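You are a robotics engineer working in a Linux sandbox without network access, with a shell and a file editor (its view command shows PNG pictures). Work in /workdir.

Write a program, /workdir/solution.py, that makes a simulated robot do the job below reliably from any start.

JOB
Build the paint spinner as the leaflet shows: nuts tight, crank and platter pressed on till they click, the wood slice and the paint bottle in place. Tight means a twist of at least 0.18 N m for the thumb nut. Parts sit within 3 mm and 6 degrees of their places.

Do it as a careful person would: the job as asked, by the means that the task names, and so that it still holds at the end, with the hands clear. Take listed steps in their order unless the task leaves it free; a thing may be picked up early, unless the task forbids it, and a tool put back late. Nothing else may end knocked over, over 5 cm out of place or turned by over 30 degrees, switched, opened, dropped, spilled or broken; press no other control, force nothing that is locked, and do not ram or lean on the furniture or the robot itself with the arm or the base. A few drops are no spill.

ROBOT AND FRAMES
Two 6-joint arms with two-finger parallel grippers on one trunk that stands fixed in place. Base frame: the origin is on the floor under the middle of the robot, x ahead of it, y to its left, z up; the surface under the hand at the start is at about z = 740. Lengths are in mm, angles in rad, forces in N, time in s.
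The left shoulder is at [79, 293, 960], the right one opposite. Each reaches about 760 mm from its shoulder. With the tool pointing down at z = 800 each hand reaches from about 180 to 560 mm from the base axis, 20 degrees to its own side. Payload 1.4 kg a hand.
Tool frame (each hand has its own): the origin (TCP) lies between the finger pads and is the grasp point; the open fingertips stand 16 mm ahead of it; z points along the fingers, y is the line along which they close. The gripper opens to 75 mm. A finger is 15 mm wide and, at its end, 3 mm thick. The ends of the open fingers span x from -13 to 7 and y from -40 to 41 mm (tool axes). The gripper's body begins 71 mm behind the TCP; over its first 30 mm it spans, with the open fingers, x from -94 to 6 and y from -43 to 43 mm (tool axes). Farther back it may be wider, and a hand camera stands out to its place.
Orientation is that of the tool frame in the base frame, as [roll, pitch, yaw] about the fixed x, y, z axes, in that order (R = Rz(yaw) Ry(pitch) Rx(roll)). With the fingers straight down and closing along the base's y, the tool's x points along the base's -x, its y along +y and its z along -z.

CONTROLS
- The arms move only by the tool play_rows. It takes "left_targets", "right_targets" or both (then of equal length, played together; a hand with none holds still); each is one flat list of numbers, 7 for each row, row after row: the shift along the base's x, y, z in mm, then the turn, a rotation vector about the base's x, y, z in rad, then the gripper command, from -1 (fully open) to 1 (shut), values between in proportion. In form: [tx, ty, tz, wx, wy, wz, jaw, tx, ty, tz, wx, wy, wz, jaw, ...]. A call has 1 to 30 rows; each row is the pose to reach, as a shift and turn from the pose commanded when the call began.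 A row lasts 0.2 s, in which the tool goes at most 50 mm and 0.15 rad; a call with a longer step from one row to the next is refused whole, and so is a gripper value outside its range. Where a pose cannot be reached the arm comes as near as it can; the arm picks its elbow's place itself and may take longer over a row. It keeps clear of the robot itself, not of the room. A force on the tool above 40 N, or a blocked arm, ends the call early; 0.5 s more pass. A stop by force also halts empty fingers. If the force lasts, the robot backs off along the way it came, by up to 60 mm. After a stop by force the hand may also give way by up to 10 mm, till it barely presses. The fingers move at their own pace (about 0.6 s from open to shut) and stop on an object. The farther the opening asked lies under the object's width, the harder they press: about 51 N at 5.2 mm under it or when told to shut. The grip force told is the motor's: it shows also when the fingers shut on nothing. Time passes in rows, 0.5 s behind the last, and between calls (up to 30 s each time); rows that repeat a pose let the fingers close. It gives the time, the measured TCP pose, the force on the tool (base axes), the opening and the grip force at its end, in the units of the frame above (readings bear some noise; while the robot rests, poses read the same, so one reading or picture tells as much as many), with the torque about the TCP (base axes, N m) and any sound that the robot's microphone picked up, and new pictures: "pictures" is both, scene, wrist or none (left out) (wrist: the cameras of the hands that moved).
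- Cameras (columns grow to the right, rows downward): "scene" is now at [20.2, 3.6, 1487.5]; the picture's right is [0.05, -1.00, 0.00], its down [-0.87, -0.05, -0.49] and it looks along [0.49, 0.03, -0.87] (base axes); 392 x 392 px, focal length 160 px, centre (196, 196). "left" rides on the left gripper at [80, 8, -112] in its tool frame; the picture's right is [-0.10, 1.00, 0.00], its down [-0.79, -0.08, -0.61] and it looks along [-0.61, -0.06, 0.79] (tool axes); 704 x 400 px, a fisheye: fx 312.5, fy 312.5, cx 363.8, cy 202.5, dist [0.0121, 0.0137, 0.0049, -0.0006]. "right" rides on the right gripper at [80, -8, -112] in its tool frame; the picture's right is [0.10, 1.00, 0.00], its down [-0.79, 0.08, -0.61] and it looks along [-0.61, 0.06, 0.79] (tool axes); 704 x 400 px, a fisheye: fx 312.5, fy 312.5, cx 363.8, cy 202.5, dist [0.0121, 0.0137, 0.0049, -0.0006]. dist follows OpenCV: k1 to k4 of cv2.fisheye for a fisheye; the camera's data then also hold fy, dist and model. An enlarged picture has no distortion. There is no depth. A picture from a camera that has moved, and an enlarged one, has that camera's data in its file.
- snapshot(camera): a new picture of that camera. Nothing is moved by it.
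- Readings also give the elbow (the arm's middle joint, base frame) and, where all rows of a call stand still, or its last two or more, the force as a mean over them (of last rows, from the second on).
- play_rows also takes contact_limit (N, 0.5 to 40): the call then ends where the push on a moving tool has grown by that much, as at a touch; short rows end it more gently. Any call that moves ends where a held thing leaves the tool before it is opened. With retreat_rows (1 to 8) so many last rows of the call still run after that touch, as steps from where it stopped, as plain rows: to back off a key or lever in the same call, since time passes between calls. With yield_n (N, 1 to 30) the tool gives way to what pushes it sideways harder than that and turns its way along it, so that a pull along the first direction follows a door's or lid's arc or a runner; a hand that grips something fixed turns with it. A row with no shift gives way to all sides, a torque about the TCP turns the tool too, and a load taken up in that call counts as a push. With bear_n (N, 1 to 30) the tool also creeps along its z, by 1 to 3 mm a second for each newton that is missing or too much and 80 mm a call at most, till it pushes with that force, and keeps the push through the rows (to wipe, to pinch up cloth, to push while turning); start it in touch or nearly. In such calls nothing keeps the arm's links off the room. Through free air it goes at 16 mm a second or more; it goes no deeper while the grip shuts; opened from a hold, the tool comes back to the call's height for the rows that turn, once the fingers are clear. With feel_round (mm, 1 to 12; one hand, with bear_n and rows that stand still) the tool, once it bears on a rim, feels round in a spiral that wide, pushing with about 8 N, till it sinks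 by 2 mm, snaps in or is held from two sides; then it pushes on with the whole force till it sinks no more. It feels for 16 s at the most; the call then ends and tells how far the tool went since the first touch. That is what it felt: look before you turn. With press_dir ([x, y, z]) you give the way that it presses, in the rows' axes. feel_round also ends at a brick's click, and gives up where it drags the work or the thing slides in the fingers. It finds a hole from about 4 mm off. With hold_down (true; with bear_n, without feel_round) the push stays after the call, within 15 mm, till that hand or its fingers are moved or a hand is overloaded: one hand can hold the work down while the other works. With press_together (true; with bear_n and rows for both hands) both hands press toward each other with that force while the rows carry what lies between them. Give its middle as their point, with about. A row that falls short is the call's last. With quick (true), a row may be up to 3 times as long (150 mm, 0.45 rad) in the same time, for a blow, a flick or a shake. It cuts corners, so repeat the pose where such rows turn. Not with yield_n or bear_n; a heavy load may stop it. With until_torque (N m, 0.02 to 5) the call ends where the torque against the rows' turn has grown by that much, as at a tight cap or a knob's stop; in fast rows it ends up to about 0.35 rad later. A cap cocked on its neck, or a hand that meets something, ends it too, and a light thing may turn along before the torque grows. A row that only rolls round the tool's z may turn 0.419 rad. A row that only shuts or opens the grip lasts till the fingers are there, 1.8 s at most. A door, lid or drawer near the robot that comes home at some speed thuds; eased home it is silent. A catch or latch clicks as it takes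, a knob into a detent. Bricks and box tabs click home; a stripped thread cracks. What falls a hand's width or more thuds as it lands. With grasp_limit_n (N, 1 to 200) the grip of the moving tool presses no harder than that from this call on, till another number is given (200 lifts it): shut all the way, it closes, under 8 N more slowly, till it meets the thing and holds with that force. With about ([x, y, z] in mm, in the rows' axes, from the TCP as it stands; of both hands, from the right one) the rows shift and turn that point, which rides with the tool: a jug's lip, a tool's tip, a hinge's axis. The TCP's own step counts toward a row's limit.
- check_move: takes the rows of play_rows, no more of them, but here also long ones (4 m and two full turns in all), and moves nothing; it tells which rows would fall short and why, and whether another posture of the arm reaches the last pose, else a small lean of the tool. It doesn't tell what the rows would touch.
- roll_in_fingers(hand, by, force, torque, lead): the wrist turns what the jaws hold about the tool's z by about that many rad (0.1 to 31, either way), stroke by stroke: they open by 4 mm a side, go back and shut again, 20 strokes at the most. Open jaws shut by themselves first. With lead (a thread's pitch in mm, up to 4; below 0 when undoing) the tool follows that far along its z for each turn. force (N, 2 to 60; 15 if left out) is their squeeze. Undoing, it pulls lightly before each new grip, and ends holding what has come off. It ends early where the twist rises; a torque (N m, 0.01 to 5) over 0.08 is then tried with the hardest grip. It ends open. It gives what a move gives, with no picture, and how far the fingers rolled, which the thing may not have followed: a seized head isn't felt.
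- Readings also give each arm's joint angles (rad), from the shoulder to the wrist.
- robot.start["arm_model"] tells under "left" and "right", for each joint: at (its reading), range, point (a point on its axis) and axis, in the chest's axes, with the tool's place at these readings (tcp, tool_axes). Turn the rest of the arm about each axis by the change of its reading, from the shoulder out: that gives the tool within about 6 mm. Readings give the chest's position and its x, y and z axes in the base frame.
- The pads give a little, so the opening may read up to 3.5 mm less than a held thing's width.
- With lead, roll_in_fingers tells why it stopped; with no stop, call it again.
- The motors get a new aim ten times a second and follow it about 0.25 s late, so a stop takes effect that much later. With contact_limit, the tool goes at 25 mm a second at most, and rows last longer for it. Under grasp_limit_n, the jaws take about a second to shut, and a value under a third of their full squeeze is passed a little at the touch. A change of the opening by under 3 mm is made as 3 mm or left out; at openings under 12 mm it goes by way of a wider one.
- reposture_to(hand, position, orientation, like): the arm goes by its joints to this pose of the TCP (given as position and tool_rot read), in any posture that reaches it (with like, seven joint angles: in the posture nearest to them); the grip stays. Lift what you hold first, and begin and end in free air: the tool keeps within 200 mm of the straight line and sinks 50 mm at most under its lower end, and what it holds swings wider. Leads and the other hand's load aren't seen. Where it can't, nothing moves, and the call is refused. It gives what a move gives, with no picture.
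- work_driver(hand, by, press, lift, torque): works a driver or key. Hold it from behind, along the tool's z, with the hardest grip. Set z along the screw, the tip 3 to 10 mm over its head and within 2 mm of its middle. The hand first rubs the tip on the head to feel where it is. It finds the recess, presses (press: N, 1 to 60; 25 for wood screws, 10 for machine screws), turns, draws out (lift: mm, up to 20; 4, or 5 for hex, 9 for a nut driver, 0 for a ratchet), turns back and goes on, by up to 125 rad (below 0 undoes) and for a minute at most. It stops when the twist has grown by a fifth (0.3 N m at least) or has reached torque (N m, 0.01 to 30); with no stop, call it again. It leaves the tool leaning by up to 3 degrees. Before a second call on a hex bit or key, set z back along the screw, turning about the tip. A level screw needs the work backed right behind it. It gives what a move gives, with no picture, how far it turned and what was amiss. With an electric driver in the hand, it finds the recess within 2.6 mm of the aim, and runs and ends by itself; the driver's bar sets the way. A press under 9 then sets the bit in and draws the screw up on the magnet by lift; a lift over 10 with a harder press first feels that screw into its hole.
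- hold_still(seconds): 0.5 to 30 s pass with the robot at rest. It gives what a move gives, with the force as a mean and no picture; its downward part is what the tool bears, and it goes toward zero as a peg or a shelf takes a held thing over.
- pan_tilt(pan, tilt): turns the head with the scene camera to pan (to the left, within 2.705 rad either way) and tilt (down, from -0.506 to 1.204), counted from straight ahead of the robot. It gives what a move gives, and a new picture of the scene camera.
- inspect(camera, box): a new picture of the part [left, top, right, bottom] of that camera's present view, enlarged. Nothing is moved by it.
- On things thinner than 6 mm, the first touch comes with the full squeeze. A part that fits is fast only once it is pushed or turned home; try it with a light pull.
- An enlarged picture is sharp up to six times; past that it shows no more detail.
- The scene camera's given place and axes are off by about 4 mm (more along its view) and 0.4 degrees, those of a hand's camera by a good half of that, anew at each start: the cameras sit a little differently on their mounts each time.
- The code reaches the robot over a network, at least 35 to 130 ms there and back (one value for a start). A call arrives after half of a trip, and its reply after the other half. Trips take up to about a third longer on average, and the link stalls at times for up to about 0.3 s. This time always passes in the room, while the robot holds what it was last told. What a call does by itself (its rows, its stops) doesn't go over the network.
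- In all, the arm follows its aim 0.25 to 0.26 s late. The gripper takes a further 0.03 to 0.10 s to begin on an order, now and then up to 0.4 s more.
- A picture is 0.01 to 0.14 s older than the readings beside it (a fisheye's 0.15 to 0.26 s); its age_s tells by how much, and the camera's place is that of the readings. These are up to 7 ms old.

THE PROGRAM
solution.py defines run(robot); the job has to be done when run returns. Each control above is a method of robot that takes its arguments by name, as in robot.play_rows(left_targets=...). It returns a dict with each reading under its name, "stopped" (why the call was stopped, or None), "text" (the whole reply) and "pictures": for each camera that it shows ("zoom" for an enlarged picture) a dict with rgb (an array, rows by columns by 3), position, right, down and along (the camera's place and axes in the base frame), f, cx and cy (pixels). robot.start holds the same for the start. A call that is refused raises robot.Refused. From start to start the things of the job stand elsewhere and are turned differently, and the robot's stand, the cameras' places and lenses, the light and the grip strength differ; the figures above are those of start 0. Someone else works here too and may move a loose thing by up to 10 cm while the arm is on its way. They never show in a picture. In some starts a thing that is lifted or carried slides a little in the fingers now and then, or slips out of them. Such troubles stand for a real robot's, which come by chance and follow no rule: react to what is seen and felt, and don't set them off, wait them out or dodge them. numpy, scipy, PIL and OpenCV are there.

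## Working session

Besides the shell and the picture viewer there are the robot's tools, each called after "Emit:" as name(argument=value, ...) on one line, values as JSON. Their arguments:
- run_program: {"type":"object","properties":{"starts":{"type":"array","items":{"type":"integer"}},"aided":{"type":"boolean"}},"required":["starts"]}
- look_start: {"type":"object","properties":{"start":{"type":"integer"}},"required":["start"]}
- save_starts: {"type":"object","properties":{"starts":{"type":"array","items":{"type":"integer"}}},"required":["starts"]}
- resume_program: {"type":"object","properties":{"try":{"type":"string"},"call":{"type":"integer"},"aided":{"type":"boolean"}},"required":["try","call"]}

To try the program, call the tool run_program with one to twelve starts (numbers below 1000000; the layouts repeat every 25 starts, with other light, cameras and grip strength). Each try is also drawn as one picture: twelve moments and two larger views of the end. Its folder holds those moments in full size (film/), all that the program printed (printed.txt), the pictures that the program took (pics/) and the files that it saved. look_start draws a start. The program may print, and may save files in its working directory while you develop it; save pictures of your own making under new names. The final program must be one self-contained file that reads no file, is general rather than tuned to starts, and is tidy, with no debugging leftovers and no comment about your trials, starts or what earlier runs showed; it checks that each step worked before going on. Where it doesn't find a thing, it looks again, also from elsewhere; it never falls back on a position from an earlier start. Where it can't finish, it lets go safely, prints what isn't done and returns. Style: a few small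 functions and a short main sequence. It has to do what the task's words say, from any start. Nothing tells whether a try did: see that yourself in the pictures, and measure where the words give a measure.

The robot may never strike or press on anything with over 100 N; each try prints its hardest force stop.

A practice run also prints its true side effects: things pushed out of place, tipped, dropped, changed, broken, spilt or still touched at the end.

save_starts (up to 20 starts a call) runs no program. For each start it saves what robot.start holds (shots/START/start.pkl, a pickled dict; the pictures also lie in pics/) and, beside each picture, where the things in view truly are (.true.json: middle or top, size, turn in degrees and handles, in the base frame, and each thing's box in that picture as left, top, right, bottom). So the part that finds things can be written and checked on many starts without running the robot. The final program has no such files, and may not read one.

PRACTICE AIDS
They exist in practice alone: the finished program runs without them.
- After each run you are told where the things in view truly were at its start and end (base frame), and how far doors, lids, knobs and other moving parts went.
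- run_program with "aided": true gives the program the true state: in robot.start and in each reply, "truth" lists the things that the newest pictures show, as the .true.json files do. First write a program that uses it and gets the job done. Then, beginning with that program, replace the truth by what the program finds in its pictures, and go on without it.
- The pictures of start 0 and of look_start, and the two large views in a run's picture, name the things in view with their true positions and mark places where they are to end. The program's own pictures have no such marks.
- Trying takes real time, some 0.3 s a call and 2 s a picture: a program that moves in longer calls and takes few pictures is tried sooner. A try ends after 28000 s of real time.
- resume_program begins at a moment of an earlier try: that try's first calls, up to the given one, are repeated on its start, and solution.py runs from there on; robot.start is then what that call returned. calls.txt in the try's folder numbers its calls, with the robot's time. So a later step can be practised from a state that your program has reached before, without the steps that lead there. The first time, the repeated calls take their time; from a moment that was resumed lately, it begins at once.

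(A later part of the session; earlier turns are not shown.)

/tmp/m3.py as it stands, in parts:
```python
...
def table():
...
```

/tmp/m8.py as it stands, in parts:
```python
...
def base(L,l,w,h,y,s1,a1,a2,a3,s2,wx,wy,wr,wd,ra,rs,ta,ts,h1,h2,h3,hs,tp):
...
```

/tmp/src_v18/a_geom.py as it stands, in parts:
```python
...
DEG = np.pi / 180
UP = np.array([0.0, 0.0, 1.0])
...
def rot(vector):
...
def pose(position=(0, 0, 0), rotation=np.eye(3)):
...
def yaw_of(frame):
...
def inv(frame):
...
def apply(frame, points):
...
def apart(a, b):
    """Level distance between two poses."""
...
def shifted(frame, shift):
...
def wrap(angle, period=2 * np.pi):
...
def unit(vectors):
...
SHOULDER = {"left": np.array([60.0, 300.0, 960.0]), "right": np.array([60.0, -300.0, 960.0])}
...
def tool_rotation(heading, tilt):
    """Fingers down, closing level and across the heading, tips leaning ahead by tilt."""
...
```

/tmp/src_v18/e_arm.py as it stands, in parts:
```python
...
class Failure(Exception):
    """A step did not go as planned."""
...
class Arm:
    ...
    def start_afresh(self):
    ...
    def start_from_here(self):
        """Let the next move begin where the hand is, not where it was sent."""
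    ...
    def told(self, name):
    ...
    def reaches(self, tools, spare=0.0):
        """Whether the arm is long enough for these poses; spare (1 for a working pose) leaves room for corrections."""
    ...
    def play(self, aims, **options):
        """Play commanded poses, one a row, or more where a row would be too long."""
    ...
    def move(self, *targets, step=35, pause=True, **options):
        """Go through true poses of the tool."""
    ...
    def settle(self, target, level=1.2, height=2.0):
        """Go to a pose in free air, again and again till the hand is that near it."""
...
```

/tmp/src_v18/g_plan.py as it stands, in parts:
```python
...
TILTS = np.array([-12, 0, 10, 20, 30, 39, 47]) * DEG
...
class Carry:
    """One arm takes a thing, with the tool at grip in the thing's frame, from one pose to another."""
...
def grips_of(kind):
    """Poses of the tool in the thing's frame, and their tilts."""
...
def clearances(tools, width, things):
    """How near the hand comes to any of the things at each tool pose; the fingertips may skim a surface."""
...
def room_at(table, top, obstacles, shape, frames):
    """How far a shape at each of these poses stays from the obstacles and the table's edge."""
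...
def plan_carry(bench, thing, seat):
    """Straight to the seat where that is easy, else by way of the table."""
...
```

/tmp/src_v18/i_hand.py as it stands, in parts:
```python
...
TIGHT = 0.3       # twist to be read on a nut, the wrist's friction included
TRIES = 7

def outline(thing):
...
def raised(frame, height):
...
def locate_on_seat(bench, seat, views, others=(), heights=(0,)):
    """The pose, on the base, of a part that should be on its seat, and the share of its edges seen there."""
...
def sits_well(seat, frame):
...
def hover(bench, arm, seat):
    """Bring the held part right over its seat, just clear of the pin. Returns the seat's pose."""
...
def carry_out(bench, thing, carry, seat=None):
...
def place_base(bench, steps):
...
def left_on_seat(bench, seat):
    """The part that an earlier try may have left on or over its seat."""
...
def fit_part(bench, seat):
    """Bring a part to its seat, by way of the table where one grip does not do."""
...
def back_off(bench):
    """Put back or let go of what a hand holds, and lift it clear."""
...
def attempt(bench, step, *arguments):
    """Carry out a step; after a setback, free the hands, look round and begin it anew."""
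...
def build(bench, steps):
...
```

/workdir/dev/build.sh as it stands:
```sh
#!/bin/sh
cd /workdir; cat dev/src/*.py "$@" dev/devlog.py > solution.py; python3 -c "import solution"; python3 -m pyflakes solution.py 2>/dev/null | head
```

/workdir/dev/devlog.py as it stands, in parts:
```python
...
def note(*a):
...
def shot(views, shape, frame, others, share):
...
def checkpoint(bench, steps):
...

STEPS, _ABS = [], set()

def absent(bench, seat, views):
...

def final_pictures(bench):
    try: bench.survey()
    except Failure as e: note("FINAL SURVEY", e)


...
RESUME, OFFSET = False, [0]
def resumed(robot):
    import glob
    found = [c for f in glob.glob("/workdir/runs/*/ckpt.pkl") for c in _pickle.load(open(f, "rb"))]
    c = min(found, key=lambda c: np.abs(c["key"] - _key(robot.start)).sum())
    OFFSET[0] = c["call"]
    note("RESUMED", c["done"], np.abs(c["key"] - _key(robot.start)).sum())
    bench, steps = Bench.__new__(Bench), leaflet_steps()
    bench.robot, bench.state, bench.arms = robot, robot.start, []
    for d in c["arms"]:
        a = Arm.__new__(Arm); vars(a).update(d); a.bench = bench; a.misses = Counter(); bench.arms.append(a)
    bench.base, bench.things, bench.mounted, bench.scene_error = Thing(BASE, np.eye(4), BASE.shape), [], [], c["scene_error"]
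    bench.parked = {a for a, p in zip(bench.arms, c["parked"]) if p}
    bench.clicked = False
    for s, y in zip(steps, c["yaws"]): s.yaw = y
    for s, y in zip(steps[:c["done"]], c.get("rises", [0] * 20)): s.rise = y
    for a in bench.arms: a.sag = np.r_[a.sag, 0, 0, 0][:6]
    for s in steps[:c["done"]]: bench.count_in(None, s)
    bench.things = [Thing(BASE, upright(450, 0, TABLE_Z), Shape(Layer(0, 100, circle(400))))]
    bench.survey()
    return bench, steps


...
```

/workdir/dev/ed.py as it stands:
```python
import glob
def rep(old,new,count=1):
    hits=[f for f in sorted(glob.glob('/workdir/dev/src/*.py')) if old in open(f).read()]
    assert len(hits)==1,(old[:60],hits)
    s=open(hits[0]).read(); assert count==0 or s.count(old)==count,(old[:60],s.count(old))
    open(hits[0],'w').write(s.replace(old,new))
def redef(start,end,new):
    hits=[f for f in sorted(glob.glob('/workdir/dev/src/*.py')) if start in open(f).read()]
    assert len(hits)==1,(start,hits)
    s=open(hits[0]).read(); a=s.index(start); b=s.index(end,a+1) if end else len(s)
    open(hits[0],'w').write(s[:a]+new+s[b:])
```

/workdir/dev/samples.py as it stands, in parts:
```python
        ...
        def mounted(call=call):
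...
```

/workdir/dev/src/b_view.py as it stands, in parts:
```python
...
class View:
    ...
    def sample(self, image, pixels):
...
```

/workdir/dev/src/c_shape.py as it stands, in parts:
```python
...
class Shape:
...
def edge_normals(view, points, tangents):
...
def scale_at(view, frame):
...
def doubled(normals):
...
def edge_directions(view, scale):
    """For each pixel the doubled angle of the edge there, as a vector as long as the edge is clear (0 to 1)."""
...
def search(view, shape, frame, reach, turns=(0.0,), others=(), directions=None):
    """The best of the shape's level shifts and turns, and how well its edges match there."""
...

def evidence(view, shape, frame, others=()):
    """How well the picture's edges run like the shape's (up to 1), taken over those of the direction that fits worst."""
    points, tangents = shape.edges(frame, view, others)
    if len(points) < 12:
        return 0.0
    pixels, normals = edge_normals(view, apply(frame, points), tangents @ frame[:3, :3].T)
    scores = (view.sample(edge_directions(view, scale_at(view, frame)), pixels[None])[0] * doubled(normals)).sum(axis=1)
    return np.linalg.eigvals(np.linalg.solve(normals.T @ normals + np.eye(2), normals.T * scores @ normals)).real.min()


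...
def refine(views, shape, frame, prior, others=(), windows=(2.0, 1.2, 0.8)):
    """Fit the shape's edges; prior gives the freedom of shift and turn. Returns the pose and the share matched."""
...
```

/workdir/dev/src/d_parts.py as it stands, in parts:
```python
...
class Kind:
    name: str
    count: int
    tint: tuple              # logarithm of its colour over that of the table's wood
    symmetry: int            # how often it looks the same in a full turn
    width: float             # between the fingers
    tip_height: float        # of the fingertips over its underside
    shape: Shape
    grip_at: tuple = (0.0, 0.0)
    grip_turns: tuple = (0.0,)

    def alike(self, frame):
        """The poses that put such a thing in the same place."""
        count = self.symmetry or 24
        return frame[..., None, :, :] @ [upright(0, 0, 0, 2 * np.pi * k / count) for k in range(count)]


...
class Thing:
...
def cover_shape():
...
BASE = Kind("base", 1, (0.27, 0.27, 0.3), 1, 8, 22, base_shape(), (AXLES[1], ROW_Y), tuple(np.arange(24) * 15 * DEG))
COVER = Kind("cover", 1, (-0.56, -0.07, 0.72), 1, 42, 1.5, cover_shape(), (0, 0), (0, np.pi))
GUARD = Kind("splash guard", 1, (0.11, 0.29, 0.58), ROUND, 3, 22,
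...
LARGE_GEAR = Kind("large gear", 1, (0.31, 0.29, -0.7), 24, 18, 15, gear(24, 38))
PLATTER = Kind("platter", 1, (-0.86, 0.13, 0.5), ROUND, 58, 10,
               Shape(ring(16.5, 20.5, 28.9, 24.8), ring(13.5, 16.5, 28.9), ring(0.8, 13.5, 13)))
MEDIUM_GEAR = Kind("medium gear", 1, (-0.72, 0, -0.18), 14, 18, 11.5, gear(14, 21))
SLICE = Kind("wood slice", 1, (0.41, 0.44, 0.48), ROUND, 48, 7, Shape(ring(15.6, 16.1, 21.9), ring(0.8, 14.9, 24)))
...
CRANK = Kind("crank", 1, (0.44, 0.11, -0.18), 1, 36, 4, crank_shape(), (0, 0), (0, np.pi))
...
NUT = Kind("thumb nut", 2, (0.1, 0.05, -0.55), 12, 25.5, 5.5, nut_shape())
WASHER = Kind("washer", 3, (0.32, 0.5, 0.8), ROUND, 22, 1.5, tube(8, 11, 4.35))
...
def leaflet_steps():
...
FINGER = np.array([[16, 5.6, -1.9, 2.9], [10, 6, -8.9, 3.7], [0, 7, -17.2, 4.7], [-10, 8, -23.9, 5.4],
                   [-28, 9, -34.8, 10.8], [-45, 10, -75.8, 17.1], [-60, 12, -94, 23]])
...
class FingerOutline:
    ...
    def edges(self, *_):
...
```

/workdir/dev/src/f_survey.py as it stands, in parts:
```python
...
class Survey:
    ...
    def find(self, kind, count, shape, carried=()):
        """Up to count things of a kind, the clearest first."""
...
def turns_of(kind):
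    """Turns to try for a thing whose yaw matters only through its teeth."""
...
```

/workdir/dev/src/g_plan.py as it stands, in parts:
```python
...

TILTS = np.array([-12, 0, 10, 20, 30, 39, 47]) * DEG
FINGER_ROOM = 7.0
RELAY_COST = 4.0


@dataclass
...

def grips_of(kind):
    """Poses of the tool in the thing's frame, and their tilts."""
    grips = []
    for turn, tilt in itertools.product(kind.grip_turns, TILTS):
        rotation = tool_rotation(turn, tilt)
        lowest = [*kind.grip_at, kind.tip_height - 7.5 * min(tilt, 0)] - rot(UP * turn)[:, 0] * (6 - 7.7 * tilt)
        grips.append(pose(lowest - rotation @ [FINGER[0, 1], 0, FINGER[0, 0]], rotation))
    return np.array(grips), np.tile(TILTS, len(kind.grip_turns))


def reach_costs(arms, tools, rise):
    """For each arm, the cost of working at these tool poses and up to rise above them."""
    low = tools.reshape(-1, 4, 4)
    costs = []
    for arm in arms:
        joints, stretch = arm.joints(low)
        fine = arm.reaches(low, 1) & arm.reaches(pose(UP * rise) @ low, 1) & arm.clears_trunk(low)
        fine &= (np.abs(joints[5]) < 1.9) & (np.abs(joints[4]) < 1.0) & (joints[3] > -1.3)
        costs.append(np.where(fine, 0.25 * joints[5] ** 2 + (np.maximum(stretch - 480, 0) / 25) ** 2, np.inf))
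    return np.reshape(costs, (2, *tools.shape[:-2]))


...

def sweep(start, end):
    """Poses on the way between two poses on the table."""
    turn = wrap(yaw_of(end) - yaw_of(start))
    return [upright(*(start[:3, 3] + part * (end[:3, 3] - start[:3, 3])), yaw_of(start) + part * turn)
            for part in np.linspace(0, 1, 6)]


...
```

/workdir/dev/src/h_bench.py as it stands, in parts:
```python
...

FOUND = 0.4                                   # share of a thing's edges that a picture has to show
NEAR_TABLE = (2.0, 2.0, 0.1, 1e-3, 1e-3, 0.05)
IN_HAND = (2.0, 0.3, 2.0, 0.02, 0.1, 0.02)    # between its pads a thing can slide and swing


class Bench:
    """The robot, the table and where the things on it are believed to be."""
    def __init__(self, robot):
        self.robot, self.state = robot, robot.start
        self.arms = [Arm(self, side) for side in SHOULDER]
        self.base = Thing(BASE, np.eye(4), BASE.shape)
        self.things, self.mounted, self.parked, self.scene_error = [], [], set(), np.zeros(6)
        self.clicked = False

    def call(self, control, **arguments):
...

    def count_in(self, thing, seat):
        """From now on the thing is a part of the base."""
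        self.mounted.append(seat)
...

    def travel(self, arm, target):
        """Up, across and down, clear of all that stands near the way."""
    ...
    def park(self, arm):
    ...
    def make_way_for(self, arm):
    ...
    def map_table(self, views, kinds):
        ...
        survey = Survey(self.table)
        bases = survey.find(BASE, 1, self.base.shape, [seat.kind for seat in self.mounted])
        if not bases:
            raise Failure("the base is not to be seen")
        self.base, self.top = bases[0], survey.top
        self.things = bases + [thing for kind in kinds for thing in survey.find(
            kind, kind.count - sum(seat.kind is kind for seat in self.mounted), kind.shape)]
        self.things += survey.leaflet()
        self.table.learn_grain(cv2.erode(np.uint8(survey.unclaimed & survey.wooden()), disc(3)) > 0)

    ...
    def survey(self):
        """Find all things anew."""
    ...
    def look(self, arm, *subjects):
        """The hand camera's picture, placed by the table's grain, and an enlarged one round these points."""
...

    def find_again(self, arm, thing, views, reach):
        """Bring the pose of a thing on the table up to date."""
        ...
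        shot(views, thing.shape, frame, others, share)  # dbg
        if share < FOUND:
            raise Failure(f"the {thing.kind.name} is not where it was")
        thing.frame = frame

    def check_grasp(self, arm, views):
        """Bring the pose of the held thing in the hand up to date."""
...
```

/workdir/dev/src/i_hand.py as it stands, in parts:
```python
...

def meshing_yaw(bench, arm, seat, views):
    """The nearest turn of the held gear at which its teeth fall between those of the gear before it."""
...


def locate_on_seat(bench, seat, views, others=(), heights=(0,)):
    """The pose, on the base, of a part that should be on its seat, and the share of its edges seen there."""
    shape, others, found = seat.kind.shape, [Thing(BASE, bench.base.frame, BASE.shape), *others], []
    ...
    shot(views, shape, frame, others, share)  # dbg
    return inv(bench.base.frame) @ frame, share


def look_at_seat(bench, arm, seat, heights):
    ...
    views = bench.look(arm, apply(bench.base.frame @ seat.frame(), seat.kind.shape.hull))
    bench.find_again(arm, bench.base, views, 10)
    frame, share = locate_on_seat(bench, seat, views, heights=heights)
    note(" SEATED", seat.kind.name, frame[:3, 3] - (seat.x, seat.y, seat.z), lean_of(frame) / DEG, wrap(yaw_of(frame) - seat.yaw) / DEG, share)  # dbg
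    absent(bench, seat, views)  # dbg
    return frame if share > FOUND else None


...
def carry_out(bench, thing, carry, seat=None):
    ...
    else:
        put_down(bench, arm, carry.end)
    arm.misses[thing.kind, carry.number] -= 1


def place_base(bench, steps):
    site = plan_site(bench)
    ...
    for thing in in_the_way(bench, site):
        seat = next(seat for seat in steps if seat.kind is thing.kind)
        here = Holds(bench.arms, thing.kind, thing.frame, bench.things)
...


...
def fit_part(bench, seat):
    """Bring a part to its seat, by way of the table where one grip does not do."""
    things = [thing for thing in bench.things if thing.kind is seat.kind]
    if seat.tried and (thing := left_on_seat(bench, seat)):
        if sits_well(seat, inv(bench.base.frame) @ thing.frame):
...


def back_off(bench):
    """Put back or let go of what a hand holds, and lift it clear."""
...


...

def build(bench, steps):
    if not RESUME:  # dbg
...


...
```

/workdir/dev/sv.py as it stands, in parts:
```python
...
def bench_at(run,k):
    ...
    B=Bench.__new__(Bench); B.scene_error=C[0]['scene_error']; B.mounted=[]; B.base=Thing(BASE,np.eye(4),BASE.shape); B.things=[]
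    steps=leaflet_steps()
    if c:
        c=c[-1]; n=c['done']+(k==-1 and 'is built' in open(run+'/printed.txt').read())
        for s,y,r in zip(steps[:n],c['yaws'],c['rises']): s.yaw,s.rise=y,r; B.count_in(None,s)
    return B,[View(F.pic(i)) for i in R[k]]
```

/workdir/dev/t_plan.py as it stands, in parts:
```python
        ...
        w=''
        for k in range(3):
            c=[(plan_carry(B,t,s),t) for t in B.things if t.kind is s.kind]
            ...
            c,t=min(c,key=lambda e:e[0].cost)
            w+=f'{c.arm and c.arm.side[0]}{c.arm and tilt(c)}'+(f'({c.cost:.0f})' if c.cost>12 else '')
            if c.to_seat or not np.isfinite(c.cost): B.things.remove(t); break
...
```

View /tmp/o.png

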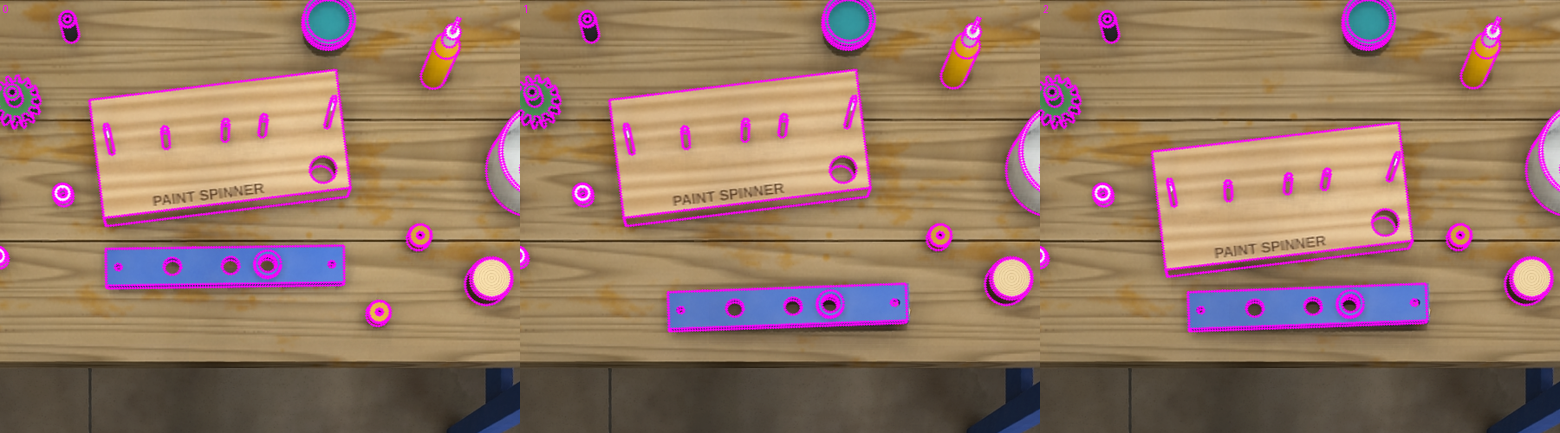

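```bash
cd /workdir; cat > /tmp/e.py <<'E'
exec(open('/workdir/dev/ed.py').read())
# ---- presence
rep('''def evidence(view, shape, frame, others=()):
    """How well the picture's edges run like the shape's (up to 1), taken over those of the direction that fits worst."""
    points, tangents = shape.edges(frame, view, others)
    if len(points) < 12:
        return 0.0
    pixels, normals = edge_normals(view, apply(frame, points), tangents @ frame[:3, :3].T)
    scores = (view.sample(edge_directions(view, scale_at(view, frame)), pixels[None])[0] * doubled(normals)).sum(axis=1)
    return np.linalg.eigvals(np.linalg.solve(normals.T @ normals + np.eye(2), normals.T * scores @ normals)).real.min()
''','''def evidence(views, shape, frame, others=()):
    """How well a picture's edges run like the shape's (up to 1), taken over those of the direction that fits worst."""
    best = 0.0
    for view in views:
        points, tangents = shape.edges(frame, view, others)
        if len(points) >= 12:
            pixels, normals = edge_normals(view, apply(frame, points), tangents @ frame[:3, :3].T)
            scores = (view.sample(edge_directions(view, scale_at(view, frame)), pixels[None])[0] * doubled(normals)).sum(axis=1)
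            by_direction = np.linalg.solve(normals.T @ normals + np.eye(2), normals.T * scores @ normals)
            best = max(best, np.linalg.eigvals(by_direction).real.min())
    return best
''')
rep('''    grip_turns: tuple = (0.0,)
''','''    grip_turns: tuple = (0.0,)
    least: float = 0.18      # evidence that a picture has to give of it
''')
rep("cover_shape(), (0, 0), (0, np.pi))","cover_shape(), (0, 0), (0, np.pi), 0.36)")
rep('''FOUND = 0.4                                   # share of a thing's edges that a picture has to show
NEAR_TABLE = (2.0, 2.0, 0.1, 1e-3, 1e-3, 0.05)
IN_HAND = (2.0, 0.3, 2.0, 0.02, 0.1, 0.02)    # between its pads a thing can slide and swing
''','''NEAR_TABLE = (2.0, 2.0, 0.1, 1e-3, 1e-3, 0.05)
IN_HAND = (2.0, 0.3, 2.0, 0.02, 0.1, 0.02)    # between its pads a thing can slide and swing
''')
redef('''    def find_again(self''','''    def check_grasp''','''    def find_again(self, arm, thing, views, reach, screens=()):
        """Bring the pose of a thing on the table up to date."""
        others = [other for other in self.others(thing) if apart(other.frame, thing.frame) < 180] + list(screens)
        turns = np.arange(-2, 3) * 2.0 / thing.shape.radius if thing.kind.symmetry == 1 else turns_of(thing.kind)
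        _, frame = search(views[0], thing.shape, thing.frame, reach, turns, others)
        frame, share = refine(views, thing.shape, frame, NEAR_TABLE, others)
        if thing.kind is not BASE:
            frame, share = refine(views[1:], thing.shape, frame, NEAR_TABLE, others, (0.8, 0.6))
        note("  see", thing.kind.name, frame[:3, 3] - thing.frame[:3, 3], wrap(yaw_of(frame) - yaw_of(thing.frame)) / DEG, "ev%.2f" % evidence(views, thing.shape, frame, others), share)  # dbg
        shot(views, thing.shape, frame, others, share)  # dbg
        if evidence(views, thing.shape, frame, others) < thing.kind.least:
            raise Failure(f"the {thing.kind.name} is not where it was")
        thing.frame = frame

''')
rep('''        if share < FOUND:
            raise Failure(f"the {arm.held''','''        if share < 0.4:
            raise Failure(f"the {arm.held''')
rep('''    bench.find_again(arm, bench.base, views, 10)
    frame, share = locate_on_seat(bench, seat, views, heights=heights)
''','''    bench.find_again(arm, bench.base, views, 10, [Thing(None, bench.base.frame @ seat.frame(), seat.kind.shape)])
    frame, share = locate_on_seat(bench, seat, views, heights=heights)
''')
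rep('''    absent(bench, seat, views)  # dbg
    return frame if share > FOUND else None''','''    return frame if share > seat.kind.least else None''')
rep('''    return inv(bench.base.frame) @ frame, share
''','''    return inv(bench.base.frame) @ frame, evidence(views, shape, frame, others)
''')
rep("and the share of its edges seen there.","and the evidence for it.")
rep("    frame, share = locate_on_seat(bench, seat, views, heights=heights)","    frame, seen = locate_on_seat(bench, seat, views, heights=heights)")
rep("wrap(yaw_of(frame) - seat.yaw) / DEG, share)  # dbg","wrap(yaw_of(frame) - seat.yaw) / DEG, seen)  # dbg")
rep("return frame if share > seat.kind.least else None","return frame if seen > seat.kind.least else None")
rep('''    if seat.tried and (thing := left_on_seat(bench, seat)):''','''    missing = len(things) < bench.unfitted(seat.kind)
    if seat.tried and (missing or seat.kind.count > 1) and (thing := left_on_seat(bench, seat)):''')
rep('''    def count_in(self''','''    def unfitted(self, kind):
        return kind.count - sum(seat.kind is kind for seat in self.mounted)

    def count_in(self''')
rep('''        self.things = bases + [thing for kind in kinds for thing in survey.find(
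            kind, kind.count - sum(seat.kind is kind for seat in self.mounted), kind.shape)]
''','''        self.things = bases + [thing for kind in kinds for thing in survey.find(kind, self.unfitted(kind), kind.shape)]
''')
rep("[seat.kind for seat in self.mounted])\n        if not bases","[seat.kind for seat in self.steps if seat.tried])\n        if not bases")
rep("        self.base = Thing(BASE, np.eye(4), BASE.shape)\n","        self.base, self.steps = Thing(BASE, np.eye(4), BASE.shape), leaflet_steps()\n")
rep("def place_base(bench, steps):","def place_base(bench):")
rep("seat = next(seat for seat in steps if seat.kind is thing.kind)","seat = next(seat for seat in bench.steps if seat.kind is thing.kind)")
redef("def build(bench, steps):",None,'''def build(bench):
    if not RESUME:  # dbg
        attempt(bench, Bench.calibrate)
        attempt(bench, place_base)
    if RESUME and bench.mounted and bench.mounted[-1].rise > 1.5: attempt(bench, tighten if bench.mounted[-1].kind is NUT else press_home, bench.mounted[-1])  # dbg
    for seat in bench.steps[len(bench.mounted):]:
        checkpoint(bench, bench.steps)  # dbg
        bench.clicked = False
        attempt(bench, fit_part, seat)
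        if seat.rise:
            checkpoint(bench, bench.steps)  # dbg
            attempt(bench, tighten if seat.kind is NUT else press_home, seat)


def run(robot):
    if RESUME: bench = resumed(robot)  # dbg
    else:  # dbg
        bench = Bench(robot)
    try:
        build(bench)
        print("The paint spinner is built.")
    except Failure as failure:
        missing = ", ".join(seat.kind.name for seat in bench.steps if seat not in bench.mounted)
        print(f"Not finished: {failure}. Not fitted: {missing}.")
        with suppress(Failure):
            back_off(bench)
    for arm in bench.arms:
        with suppress(Failure):
            bench.park(arm)
    final_pictures(bench)  # dbg
''')
# ---- steeper grips
rep("TILTS = np.array([-12, 0, 10, 20, 30, 39, 47]) * DEG","TILTS = np.array([-12, 0, 10, 20, 30, 39, 47, 51, 55, 59]) * DEG")
redef("def grips_of(kind):","def reach_costs",'''def grips_of(kind):
    """Poses of the tool in the thing's frame, and their tilts. A steep grip lies higher, to keep the camera off the table."""
    grips, tilts = [], []
    for turn, tilt in itertools.product(kind.grip_turns, TILTS):
        rotation = tool_rotation(turn, tilt)
        height = max(kind.tip_height - 7.5 * min(tilt, 0), 13 + 88 * np.sin(tilt) - 114 * np.cos(tilt))
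        if tilt < 50 * DEG or (kind.symmetry != 1 and height < kind.shape.height - 5):
            lowest = [*kind.grip_at, height] - rot(UP * turn)[:, 0] * (6 - 7.7 * tilt)
            grips.append(pose(lowest - rotation @ [FINGER[0, 1], 0, FINGER[0, 0]], rotation))
            tilts.append(tilt)
    return np.array(grips), np.array(tilts)


''')
rep('''def sweep(start, end):''','''def plan_drag(bench, thing):
    """Draw a low thing nearer with the shut fingertips on its top; turned on its side, the hand reaches farthest."""
    carries, others = [Carry(np.inf)], bench.others(thing)
    if thing.kind not in LOW_TOPS:
        return carries[0]
    overhead = [Thing(None, thing.frame, Shape(layer)) for layer in thing.shape.layers if layer.low > LOW_TOPS[thing.kind]]
    for arm, tilt, roll, aside in itertools.product(bench.arms, (35, 45, 50, 55), (-90, 90), range(-40, 41, 20)):
        ahead = unit((thing.frame[:3, 3] - SHOULDER[arm.side]) * [1, 1, 0])
        rotation = tool_rotation(np.arctan2(ahead[1], ahead[0]), tilt * DEG) @ rot(UP * roll * DEG)
        tip = thing.frame[:3, 3] + UP * (LOW_TOPS[thing.kind] + 2.3) + 3 * ahead
        tool = pose(tip - rotation @ [2, 0, FINGER[0, 0]], rotation)
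        way = -np.outer(range(0, 101, 20), rot(UP * aside * DEG) @ ahead)
        tools, frames = (np.array([shifted(frame, step) for step in way]) for frame in (tool, thing.frame))
        fine = arm.reaches(tools, 0.5) & (clearances(tools, 0, others) > 5) & (clearances(tools[:1], 0, overhead) > 2)
        fine &= (room_at(bench.table, bench.top, others, thing.shape, frames) > 8) | (np.arange(len(way)) == 0)
        count = np.cumprod(fine).sum()
        if count > 2:
            cost = (tilt / 25) ** 2 + abs(aside) / 30 - count
            carries.append(Carry(cost, arm, 0, inv(thing.frame) @ tool, thing.frame, frames[count - 1]))
    return min(carries, key=lambda carry: carry.cost)


def sweep(start, end):''')
rep('''RELAY_COST = 4.0
''','''RELAY_COST = 4.0
LOW_TOPS = {WASHER: 8, NUT: 13, SLICE: 16, CRANK: 19, MEDIUM_GEAR: 21, LARGE_GEAR: 38}    # too low to tip when dragged
''')
rep('''def meshing_yaw(bench''','''def drag(bench, thing, carry):
    arm, way = carry.arm, (carry.end - carry.start)[:3, 3]
    note("DRAG", thing.kind.name, arm.side, np.arccos(-carry.grip[2, 2]) / DEG, carry.start[:2, 3], way)  # dbg
    bench.make_way_for(arm)
    arm.opening = 0
    bench.travel(arm, raised(thing.frame @ carry.grip, 30))
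    for reach, height in (14, 14), (4, 6):
        bench.find_again(arm, thing, bench.look(arm, outline(thing)), reach)
        start = shifted(carry.start, (thing.frame - carry.start)[:3, 3]) @ carry.grip
        arm.settle(raised(start, height), 1.5, 3)
    arm.move(raised(start, -9), step=3)
    note("  on top", (arm.tool() - start)[:3, 3], arm.told("contact_force"))  # dbg
    arm.move(shifted(start, way - 9 * UP), step=4)
    note("  dragged", (arm.tool() - start)[:3, 3], arm.told("contact_force"))  # dbg
    arm.start_from_here()
    arm.move(raised(arm.tool(), 30), step=6)
    bench.survey()


def meshing_yaw(bench''')
redef('''    things = [thing for thing in bench.things if thing.kind is seat.kind]
    missing''','''def back_off''','''    missing = len(bench.loose(seat.kind)) < bench.unfitted(seat.kind)
    if seat.tried and (missing or seat.kind.count > 1) and (thing := left_on_seat(bench, seat)):
        if sits_well(seat, inv(bench.base.frame) @ thing.frame):
            seat.yaw = yaw_of(inv(bench.base.frame) @ thing.frame)
            return bench.count_in(thing, seat)
        bench.things.append(thing)
        return carry_out(bench, thing, plan_carry(bench, thing, seat), seat) or fit_part(bench, seat)
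    for _ in range(6):
        if not bench.loose(seat.kind):
            raise Failure(f"no {seat.kind.name} is to be seen")
        plans = [(plan_carry(bench, thing, seat), thing) for thing in bench.loose(seat.kind)]
        carry, thing = min(plans, key=lambda plan: plan[0].cost)
        if not np.isfinite(carry.cost) and (pull := plan_drag(bench, thing)).arm:
            drag(bench, thing, pull)
        elif carry_out(bench, thing, carry, seat):
            return None
    raise Failure(f"the {seat.kind.name} does not come within reach of its seat")


''')
rep('''    arm.misses[thing.kind, carry.number] -= 1
''','''    arm.misses[thing.kind, carry.number] -= 1
    return carry.to_seat
''')
rep('''    def unfitted(self, kind):''','''    def loose(self, kind):
        return [thing for thing in self.things if thing.kind is kind]

    def unfitted(self, kind):''')
E
python3 /tmp/e.py
python3 - <<'E'
s=open('/workdir/dev/devlog.py').read()
a=s.index('STEPS, _ABS'); b=s.index('def final_pictures')
s=s[:a]+s[b:]
s=s.replace("    bench.clicked = False\n","    bench.clicked, bench.steps = False, steps\n").replace("    for s in steps[:c[\"done\"]]: bench.count_in(None, s)\n","    for s in steps[:c[\"done\"]]: bench.count_in(None, s); s.tried = True\n").replace("    return bench, steps","    return bench")
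open('/workdir/dev/devlog.py','w').write(s)
s=open('/workdir/dev/sv.py').read()
s=s.replace("    steps=leaflet_steps()\n","    steps=B.steps=leaflet_steps()\n").replace("B.count_in(None,s)","B.count_in(None,s); s.tried=True")
open('/workdir/dev/sv.py','w').write(s)
s=open('/workdir/dev/t_plan.py').read()
s=s.replace("        for k in range(3):","        for k in range(5):").replace("            w+=f'{c.arm and c.arm.side[0]}","            if not np.isfinite(c.cost) and (d:=plan_drag(B,t)).arm:\n                w+=f'DRAG{d.arm.side[0]}{tilt(d)}/{apart(d.start,d.end):.0f}>'; t.frame=d.end; continue\n            w+=f'{c.arm and c.arm.side[0]}")
open('/workdir/dev/t_plan.py','w').write(s)
E
(SLIP=-12 python3 dev/t_plan.py 2 4 5 8 11 14 17 22 > /tmp/p1.txt &  SLIP=8 python3 dev/t_plan.py 2 4 5 8 11 14 17 22 > /tmp/p2.txt; wait); cat /tmp/p1.txt /tmp/p2.txt
```

```text
2 edge 273: aside cover l0(9) base [-50. -40.] 0 l10(2) was:l0 was:l0 was:l0 gea:l0 gea:l0 gea:l20 sle:l30 sle:l30 cov:l0 nut:l0 nut:r0 cra:DRAGr35/100>r30 gua:r10 pla:? sli:r10 bot:r30 [6s]
4 edge 273: aside cover l0(8) base [-70.   0.] 0 r20(2) was:l0 was:l10 was:l20 gea:l20 gea:r51>r10 gea:l20 sle:l0 sle:l30 cov:l10 nut:r30 nut:r0 cra:r10>l0 gua:r30 pla:? sli:r39>r0 bot:r30 [5s]
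5 edge 192: aside cover l0(8) base [-70. -20.] 0 l20(2) was:l0 was:l0 was:l0 gea:l0 gea:l0 gea:l10 sle:l0 sle:? cov:l0 nut:l0 nut:r0 cra:r0>l0 gua:r10 pla:l10 sli:r0 bot:r30 [5s]
8 edge 196: aside washer l0(7) aside cover l0(8) base [-130.  -20.] 0 l20(2) was:l0 was:l0 was:DRAGl50/100>l39>l0 gea:l0 gea:l20 gea:l59>l0 sle:l0 sle:l39>l10 cov:l0 nut:r0>l0 nut:r0 cra:r0>l0 gua:r20 pla:? sli:r0 bot:r30 [9s]
11 edge 228: base [-30. -20.] 0 l10(2) was:l0 was:l20 was:l20 gea:l0 gea:l10 gea:l51(12)>r0 sle:l30 sle:l39>r0 cov:l10 nut:r30 nut:r20 cra:r47>l0 gua:r10 pla:? sli:r0 bot:r39 [5s]
14 edge 261: aside cover l0(9) base [-60. -20.] 0 l10(1) was:l0 was:l0 was:l47>l0 gea:l0 gea:l51>l0 gea:l20 sle:l10 sle:l20 cov:l0 nut:r0 nut:l30 cra:l47>r10 gua:r30 pla:? sli:r30 bot:r0>l0 [8s]
17 edge 368: aside washer l20(8) aside gear l0(9) aside cover l20(11) base [-140.   80.] 0 r30(2) was:l0 was:l0 was:l47>r0 gea:l47>l0 gea:l0 gea:l20 sle:l30 sle:? cov:l20 nut:r30 nut:r0 cra:r30>l0 gua:r10 pla:r30 sli:DRAGr50/100>r39>r0 bot:r30 [7s]
22 edge 273: aside cover r20(12) base [-150.   20.] -50 r20(2) was:r0 was:l0>r0 was:l30>r0 gea:r10 gea:l20>r0 gea:l51>r10 sle:l10 sle:l39>r0 cov:r20 nut:r0 nut:r0 cra:r0 gua:r39>r10 pla:? sli:r0 bot:r0 [10s]
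2 edge 273: base [-20. -40.] 0 l10(1) was:l0 was:l0 was:l0 gea:l0 gea:l0 gea:l20 sle:l20 sle:l30 cov:l10 nut:l0 nut:r0 cra:DRAGr35/100>r30 gua:r10 pla:? sli:r0 bot:r30 [5s]
4 edge 273: aside cover l0(8) base [-50.   0.] 0 r20(2) was:l0 was:l10 was:l12 gea:l12 gea:r47>r10 gea:l20 sle:l0 sle:l30 cov:l10 nut:r30 nut:r0 cra:r0>l0 gua:r0 pla:? sli:r30 bot:r30 [5s]
5 edge 192: aside cover l0(8) base [-50. -20.] 0 l10(1) was:l0 was:l0 was:l0 gea:l0 gea:l0 gea:l10 sle:l12 sle:? cov:l0 nut:l0 nut:r0 cra:l0 gua:r10 pla:l10 sli:r0 bot:r30 [3s]
8 edge 196: aside cover l0(8) base [-90. -20.] -10 l20(2) was:l0 was:l0 was:DRAGl45/100>l30 gea:l0 gea:l12 gea:l51>l0 sle:l0 sle:l39>l0 cov:l0 nut:r0>l0 nut:r0 cra:l30 gua:r10 pla:? sli:r0 bot:r30 [7s]
11 edge 228: base [-20.   0.] 0 l10(1) was:l0 was:l10 was:l20 gea:l0 gea:l0 gea:l47>l10 sle:l20 sle:l30 cov:l0 nut:r30 nut:r10 cra:r30 gua:r10 pla:? sli:r0 bot:r39 [4s]
14 edge 261: base [-10. -60.] 0 l10(1) was:r10 was:l10 was:l47>l0 gea:l0 gea:l47>l0 gea:l20 sle:l30 sle:l0 cov:l0>l0 nut:r0 nut:l30 cra:DRAGl35/100>l20>r10 gua:r20 pla:? sli:r30 bot:r0>l0 [9s]
17 edge 368: aside washer l20(8) aside cover l20(11) base [-130.   60.] 0 r30(2) was:l0 was:l0 was:l47>r0 gea:l47>l10 gea:l12 gea:l20 sle:l12 sle:? cov:l20 nut:r30 nut:r10 cra:r0>r20 gua:r10 pla:r30 sli:DRAGr45/100>r30 bot:r30 [7s]
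22 edge 273: aside cover l20(13) base [-120.    0.] -40 r10(2) was:r0 was:l0>r0 was:l30>r0 gea:r0 gea:l20>r0 gea:l47>r0 sle:r12 sle:l30>r0 cov:r20 nut:r0 nut:r0 cra:r0 gua:r39>r10 pla:? sli:r0 bot:r0 [9s]
```

```bash
cd /workdir; cat > /tmp/e.py <<'E'
exec(open('/workdir/dev/ed.py').read())
rep('''        return carry_out(bench, thing, plan_carry(bench, thing, seat), seat) or fit_part(bench, seat)
''','''        if carry_out(bench, thing, plan_carry(bench, thing, seat), seat):
            return None
''')
E
python3 /tmp/e.py; cat > dev/exp6.py <<'E'


def feel(arm, target, width, force):
    def offset():
        return (arm.tool() @ arm.grasp - target)[:3, 3]
    t = arm.bench.state["time_s"]
    with suppress(Stopped):
        arm.play([arm.aim] * 2, bear_n=force, feel_round=width, press_dir=[0, 0, -1])
    note("  felt", width, force, offset(), arm.told("contact_force"), arm.bench.state["time_s"] - t)
    arm.start_afresh()
    arm.bench.call("hold_still", seconds=1)
    note("  after", offset(), arm.told("contact_force"))


def trials(bench, arm, seat):
    rng = np.random.default_rng(1)
    for k, (off, width, force) in enumerate([(0, 3, 8), (1.5, 3, 8), (2.5, 4, 8), (1.5, 2, 5), (1.5, 4, 5), (2.5, 6, 6)]):
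        target = hover(bench, arm, seat)
        a = rng.uniform(0, 6.28); d = off * np.array([np.cos(a), np.sin(a), 0])
        offset = lambda: (arm.tool() @ arm.grasp - target)[:3, 3]
        arm.move(shifted(target, d + UP * (seat.entry + 3)) @ inv(arm.grasp), step=3)
        arm.move(shifted(target, d + UP * (seat.entry - 7)) @ inv(arm.grasp), step=3)
        note("TRIAL", k, d, offset(), arm.told("contact_force"))
        if offset()[2] > seat.entry - 3:
            feel(arm, target, width, force)
        with suppress(Failure):
            views = bench.look(arm, apply(bench.base.frame @ seat.frame(), [[0, 0, 0]]))
            bench.check_grasp(arm, views); bench.find_again(arm, bench.base, views, 6)
            note("  IS", (inv(bench.base.frame @ seat.frame()) @ arm.held.frame)[:3, 3], (arm.held.frame - bench.base.frame @ seat.frame())[:3, 3])
        arm.start_from_here()
        arm.move(raised(arm.tool(), 20), step=5)
        note("  up", offset(), arm.told("contact_force"))


_mount = mount


def mount(bench, arm, seat):
    if seat.kind in (CRANK, PLATTER, SLICE) and not seat.tried:
        seat.tried = True
        trials(bench, arm, seat)
    _mount(bench, arm, seat)


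def build(bench):
    attempt(bench, Bench.calibrate)
    attempt(bench, place_base)
    reach = lambda t: min(np.linalg.norm(t.frame[:2, 3] - s[:2]) for s in SHOULDER.values())
    far = lambda kind: max([reach(t) for t in bench.loose(kind)] + [0])
    S = bench.steps
    with_crank = far(CRANK) > 540
    # far things first
    for thing in [t for t in bench.things if t.kind and reach(t) > 665]:
        seat = next(s for s in S if s.kind is thing.kind)
        try:
            carry = plan_carry(bench, thing, seat)
            if np.isfinite(carry.cost) and not carry.to_seat: carry_out(bench, thing, carry, seat)
            elif (pull := plan_drag(bench, thing)).arm: drag(bench, thing, pull)
        except Failure as e:
            note("SETBACK", e); back_off(bench); bench.survey()
    S[14].z += 2
    bench.steps = [S[0], S[3], S[11]] if with_crank else [S[2], S[5], S[13], S[14]]
    global meshing_yaw
    meshing_yaw = lambda bench, arm, seat, views: seat.yaw
    for seat in bench.steps:
        checkpoint(bench, S)
        attempt(bench, fit_part, seat)
E
sed -i 's/^TRIES = 7/TRIES = 7/' dev/src/i_hand.py; echo "TRIES = 2" >> dev/exp6.py; dev/build.sh dev/exp6.py
```

```text
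(no output)
```

Emit:
run_program(starts=[8,17,14,2])

```text
start 8: the program ran to its end; ended at 675 s after 458 calls; force stops 0; side effects: none; picture: runs/019_start8/film.png
truly, at the start (base frame, mm): spinner base middle [548.0, 105.0, 770.0], turned -96.0 degrees; thick washer middle [438.0, 303.0, 744.0], turned -58.0 degrees; large gear middle [463.0, 483.0, 759.0], turned 179.0 degrees; thick washer middle [360.0, 126.0, 744.0], turned 177.0 degrees; medium gear middle [601.0, 315.0, 750.0], turned -123.0 degrees; thick washer middle [740.0, 469.0, 744.0], turned 122.0 degrees; small gear middle [728.0, 125.0, 759.0], turned 55.0 degrees; spacer sleeve middle [675.0, 254.0, 751.0], turned -133.0 degrees; spacer sleeve middle [481.0, 294.0, 751.0], turned -103.0 degrees; gear cover middle [425.0, 90.0, 746.0], turned -90.0 degrees; splash guard middle [615.0, -197.0, 757.0], turned -81.0 degrees; bare wood slice middle [404.0, -209.0, 748.0], turned 145.0 degrees; paint dropper bottle middle [514.0, -408.0, 779.0], turned -98.0 degrees; thumb nut middle [482.0, -202.0, 746.0], turned 120.0 degrees; thumb nut middle [480.0, -331.0, 746.0], turned 138.0 degrees; crank middle [437.0, -105.0, 759.0], turned 170.0 degrees
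truly, at the end (base frame, mm): spinner base middle [462.0, 98.0, 770.0], turned -102.0 degrees; large gear middle [463.0, 483.0, 759.0], turned 179.0 degrees; thick washer middle [360.0, 126.0, 744.0], turned 177.0 degrees; medium gear middle [601.0, 315.0, 750.0], turned -123.0 degrees; small gear middle [456.0, 50.0, 785.0], turned 57.0 degrees; spacer sleeve middle [675.0, 254.0, 751.0], turned -133.0 degrees; spacer sleeve middle [481.0, 294.0, 751.0], turned -103.0 degrees; gear cover middle [494.0, 389.0, 746.0], turned 15.0 degrees; splash guard middle [615.0, -197.0, 757.0], turned -81.0 degrees; bare wood slice middle [404.0, -209.0, 748.0], turned 145.0 degrees; paint dropper bottle middle [514.0, -408.0, 779.0], turned -98.0 degrees; thumb nut middle [482.0, -202.0, 746.0], turned 120.0 degrees; thumb nut middle [480.0, -331.0, 746.0], turned 138.0 degrees; crank middle [437.0, -105.0, 759.0], turned 170.0 degrees; platter middle [436.0, 36.0, 779.0], turned 174.0 degrees
Setback: the platter does not sit well
py", line 1481, in work_place
    holds = Holds(bench.arms, kind, bench.base.frame @ frame, bench.others(bench.base) + [Thing(
        None, bench.base.frame, assembly([seat for seat in bench.mounted if seat.kind is not kind]))], 25, lean)
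  File "solution.py", line 1010, in __init__
    self.arms, (self.grips, tilts), frames = arms, grips_of(kind), kind.alike(frame)
                                                   ~~~~~~~~^^^^^^
  File "solution.py", line 973, in grips_of
    if tilt < 50 * DEG or (kind.symmetry != 1 and height < kind.shape.height - 5):
                                                           ^^^^^^^^^^^^^^^^^
AttributeError: 'NoneType' object has no attribute 'height'

real time 1707, cpu 181

start 17: the program ran to its end; ended at 1297 s after 801 calls; force stops 0; side effects: none; picture: runs/019_start17/film.png
truly, at the start (base frame, mm): spinner base middle [594.0, -89.0, 770.0], turned -90.0 degrees; thick washer middle [712.0, 321.0, 744.0], turned 139.0 degrees; large gear middle [711.0, 210.0, 759.0], turned -83.0 degrees; thick washer middle [396.0, 266.0, 744.0], turned -75.0 degrees; medium gear middle [513.0, 406.0, 750.0], turned 177.0 degrees; thick washer middle [548.0, 96.0, 744.0], turned -89.0 degrees; small gear middle [462.0, 148.0, 759.0], turned 170.0 degrees; spacer sleeve middle [612.0, 285.0, 751.0], turned 174.0 degrees; gear cover middle [473.0, -38.0, 746.0], turned -86.0 degrees; splash guard middle [432.0, -458.0, 757.0], turned 168.0 degrees; bare wood slice middle [728.0, -87.0, 748.0], turned 156.0 degrees; paint dropper bottle middle [479.0, -242.0, 779.0], turned 0.0 degrees; thumb nut middle [536.0, -347.0, 746.0], turned -18.0 degrees; thumb nut middle [565.0, -399.0, 746.0], turned -141.0 degrees; crank middle [444.0, -308.0, 759.0], turned -65.0 degrees; platter middle [641.0, -294.0, 750.0], turned 146.0 degrees
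truly, at the end (base frame, mm): spinner base middle [458.0, -36.0, 770.0], turned -91.0 degrees; large gear middle [711.0, 210.0, 759.0], turned -83.0 degrees; medium gear middle [513.0, 406.0, 750.0], turned 177.0 degrees; thick washer middle [463.0, -84.0, 762.0], turned -101.0 degrees; small gear middle [462.0, -85.0, 785.0], turned 124.0 degrees; spacer sleeve middle [755.0, 99.0, 751.0], turned -169.0 degrees; gear cover middle [557.0, 178.0, 746.0], turned -26.0 degrees; splash guard middle [432.0, -458.0, 757.0], turned 168.0 degrees; bare wood slice middle [730.0, -86.0, 748.0], turned 155.0 degrees; paint dropper bottle middle [479.0, -242.0, 779.0], turned 0.0 degrees; thumb nut middle [536.0, -347.0, 746.0], turned -18.0 degrees; thumb nut middle [565.0, -399.0, 746.0], turned -141.0 degrees; crank middle [444.0, -308.0, 759.0], turned -65.0 degrees; platter middle [463.0, -85.0, 807.0], turned 169.0 degrees
Setback: the wood slice does not come within reach of its seat
Setback: the wood slice does not come within reach of its seat
Not finished: the wood slice does not come within reach of its seat. Not fitted: wood slice.
real time 2646, cpu 442

start 14: the program ran to its end; ended at 974 s after 629 calls; force stops 0; side effects: none; picture: runs/019_start14/film.png
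truly, at the start (base frame, mm): spinner base middle [489.0, 96.0, 770.0], turned 87.0 degrees; thick washer middle [702.0, 146.0, 744.0], turned -29.0 degrees; large gear middle [430.0, 564.0, 759.0], turned 76.0 degrees; thick washer middle [526.0, 432.0, 744.0], turned 124.0 degrees; medium gear middle [686.0, 533.0, 750.0], turned -72.0 degrees; thick washer middle [313.0, 124.0, 744.0], turned -151.0 degrees; small gear middle [588.0, 335.0, 759.0], turned -152.0 degrees; spacer sleeve middle [576.0, 431.0, 751.0], turned 167.0 degrees; spacer sleeve middle [508.0, 297.0, 751.0], turned 156.0 degrees; gear cover middle [367.0, 82.0, 746.0], turned -91.0 degrees; splash guard middle [624.0, -167.0, 757.0], turned -159.0 degrees; bare wood slice middle [501.0, -220.0, 748.0], turned -22.0 degrees; paint dropper bottle middle [338.0, -230.0, 779.0], turned 119.0 degrees; thumb nut middle [434.0, -259.0, 746.0], turned 24.0 degrees; thumb nut middle [284.0, -237.0, 746.0], turned -117.0 degrees; crank middle [656.0, 47.0, 759.0], turned 1.0 degrees
truly, at the end (base frame, mm): spinner base middle [434.0, 79.0, 770.0], turned 87.0 degrees; thick washer middle [702.0, 146.0, 744.0], turned -29.0 degrees; large gear middle [426.0, 20.0, 785.0], turned 26.0 degrees; medium gear middle [686.0, 533.0, 750.0], turned -72.0 degrees; small gear middle [588.0, 335.0, 759.0], turned -152.0 degrees; gear cover middle [360.0, 419.0, 746.0], turned -76.0 degrees; splash guard middle [624.0, -167.0, 757.0], turned -159.0 degrees; bare wood slice middle [501.0, -220.0, 748.0], turned -22.0 degrees; paint dropper bottle middle [338.0, -230.0, 779.0], turned 119.0 degrees; thumb nut middle [434.0, -259.0, 746.0], turned 24.0 degrees; thumb nut middle [284.0, -237.0, 746.0], turned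 -117.0 degrees; crank middle [460.0, -121.0, 759.0], turned -19.0 degrees; platter middle [336.0, -150.0, 750.0], turned 126.0 degrees
Setback: stopped in row 5 (left hand): the held thing left the tool; the commanded pose is now the measured one
Setback: the crank does not go onto its seat
Setback: the crank does not go onto its seat
Not finished: the crank does not go onto its seat. Not fitted: crank.
real time 2537, cpu 306

start 2: the program ran to its end; ended at 351 s after 235 calls; force stops 0; side effects: none; picture: runs/019_start2/film.png
truly, at the start (base frame, mm): spinner base middle [496.0, 71.0, 770.0], turned -95.0 degrees; thick washer middle [298.0, 183.0, 744.0], turned 76.0 degrees; large gear middle [514.0, 357.0, 759.0], turned -27.0 degrees; thick washer middle [336.0, 525.0, 744.0], turned -70.0 degrees; medium gear middle [395.0, 319.0, 750.0], turned 24.0 degrees; thick washer middle [342.0, 408.0, 744.0], turned -120.0 degrees; small gear middle [543.0, 501.0, 759.0], turned 90.0 degrees; spacer sleeve middle [604.0, 170.0, 751.0], turned 49.0 degrees; spacer sleeve middle [632.0, 374.0, 751.0], turned -107.0 degrees; gear cover middle [365.0, 111.0, 746.0], turned -96.0 degrees; splash guard middle [602.0, -204.0, 757.0], turned 99.0 degrees; bare wood slice middle [373.0, -246.0, 748.0], turned 162.0 degrees; paint dropper bottle middle [483.0, -193.0, 779.0], turned -174.0 degrees; thumb nut middle [334.0, -69.0, 746.0], turned -32.0 degrees; thumb nut middle [472.0, -145.0, 746.0], turned -64.0 degrees; crank middle [614.0, -357.0, 759.0], turned 84.0 degrees
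truly, at the end (base frame, mm): spinner base middle [420.0, 112.0, 770.0], turned -105.0 degrees; thick washer middle [298.0, 183.0, 744.0], turned 76.0 degrees; large gear middle [440.0, 168.0, 785.0], turned -46.0 degrees; medium gear middle [395.0, 319.0, 750.0], turned 24.0 degrees; thick washer middle [342.0, 408.0, 744.0], turned -120.0 degrees; small gear middle [543.0, 501.0, 759.0], turned 90.0 degrees; spacer sleeve middle [632.0, 374.0, 751.0], turned -107.0 degrees; gear cover middle [462.0, 541.0, 746.0], turned 39.0 degrees; splash guard middle [602.0, -204.0, 757.0], turned 99.0 degrees; bare wood slice middle [373.0, -246.0, 748.0], turned 162.0 degrees; paint dropper bottle middle [483.0, -193.0, 779.0], turned -174.0 degrees; thumb nut middle [334.0, -69.0, 746.0], turned -32.0 degrees; thumb nut middle [472.0, -145.0, 746.0], turned -64.0 degrees; crank middle [560.0, -345.0, 754.0], turned 78.0 degrees; platter middle [643.0, -47.0, 750.0], turned 11.0 degrees
Setback: stopped in row 4 (left hand): the held thing left the tool; the commanded pose is now the measured one
Setback: no crank is to be seen
Setback: no crank is to be seen
Not finished: no crank is to be seen. Not fitted: crank.
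real time 793, cpu 151
```

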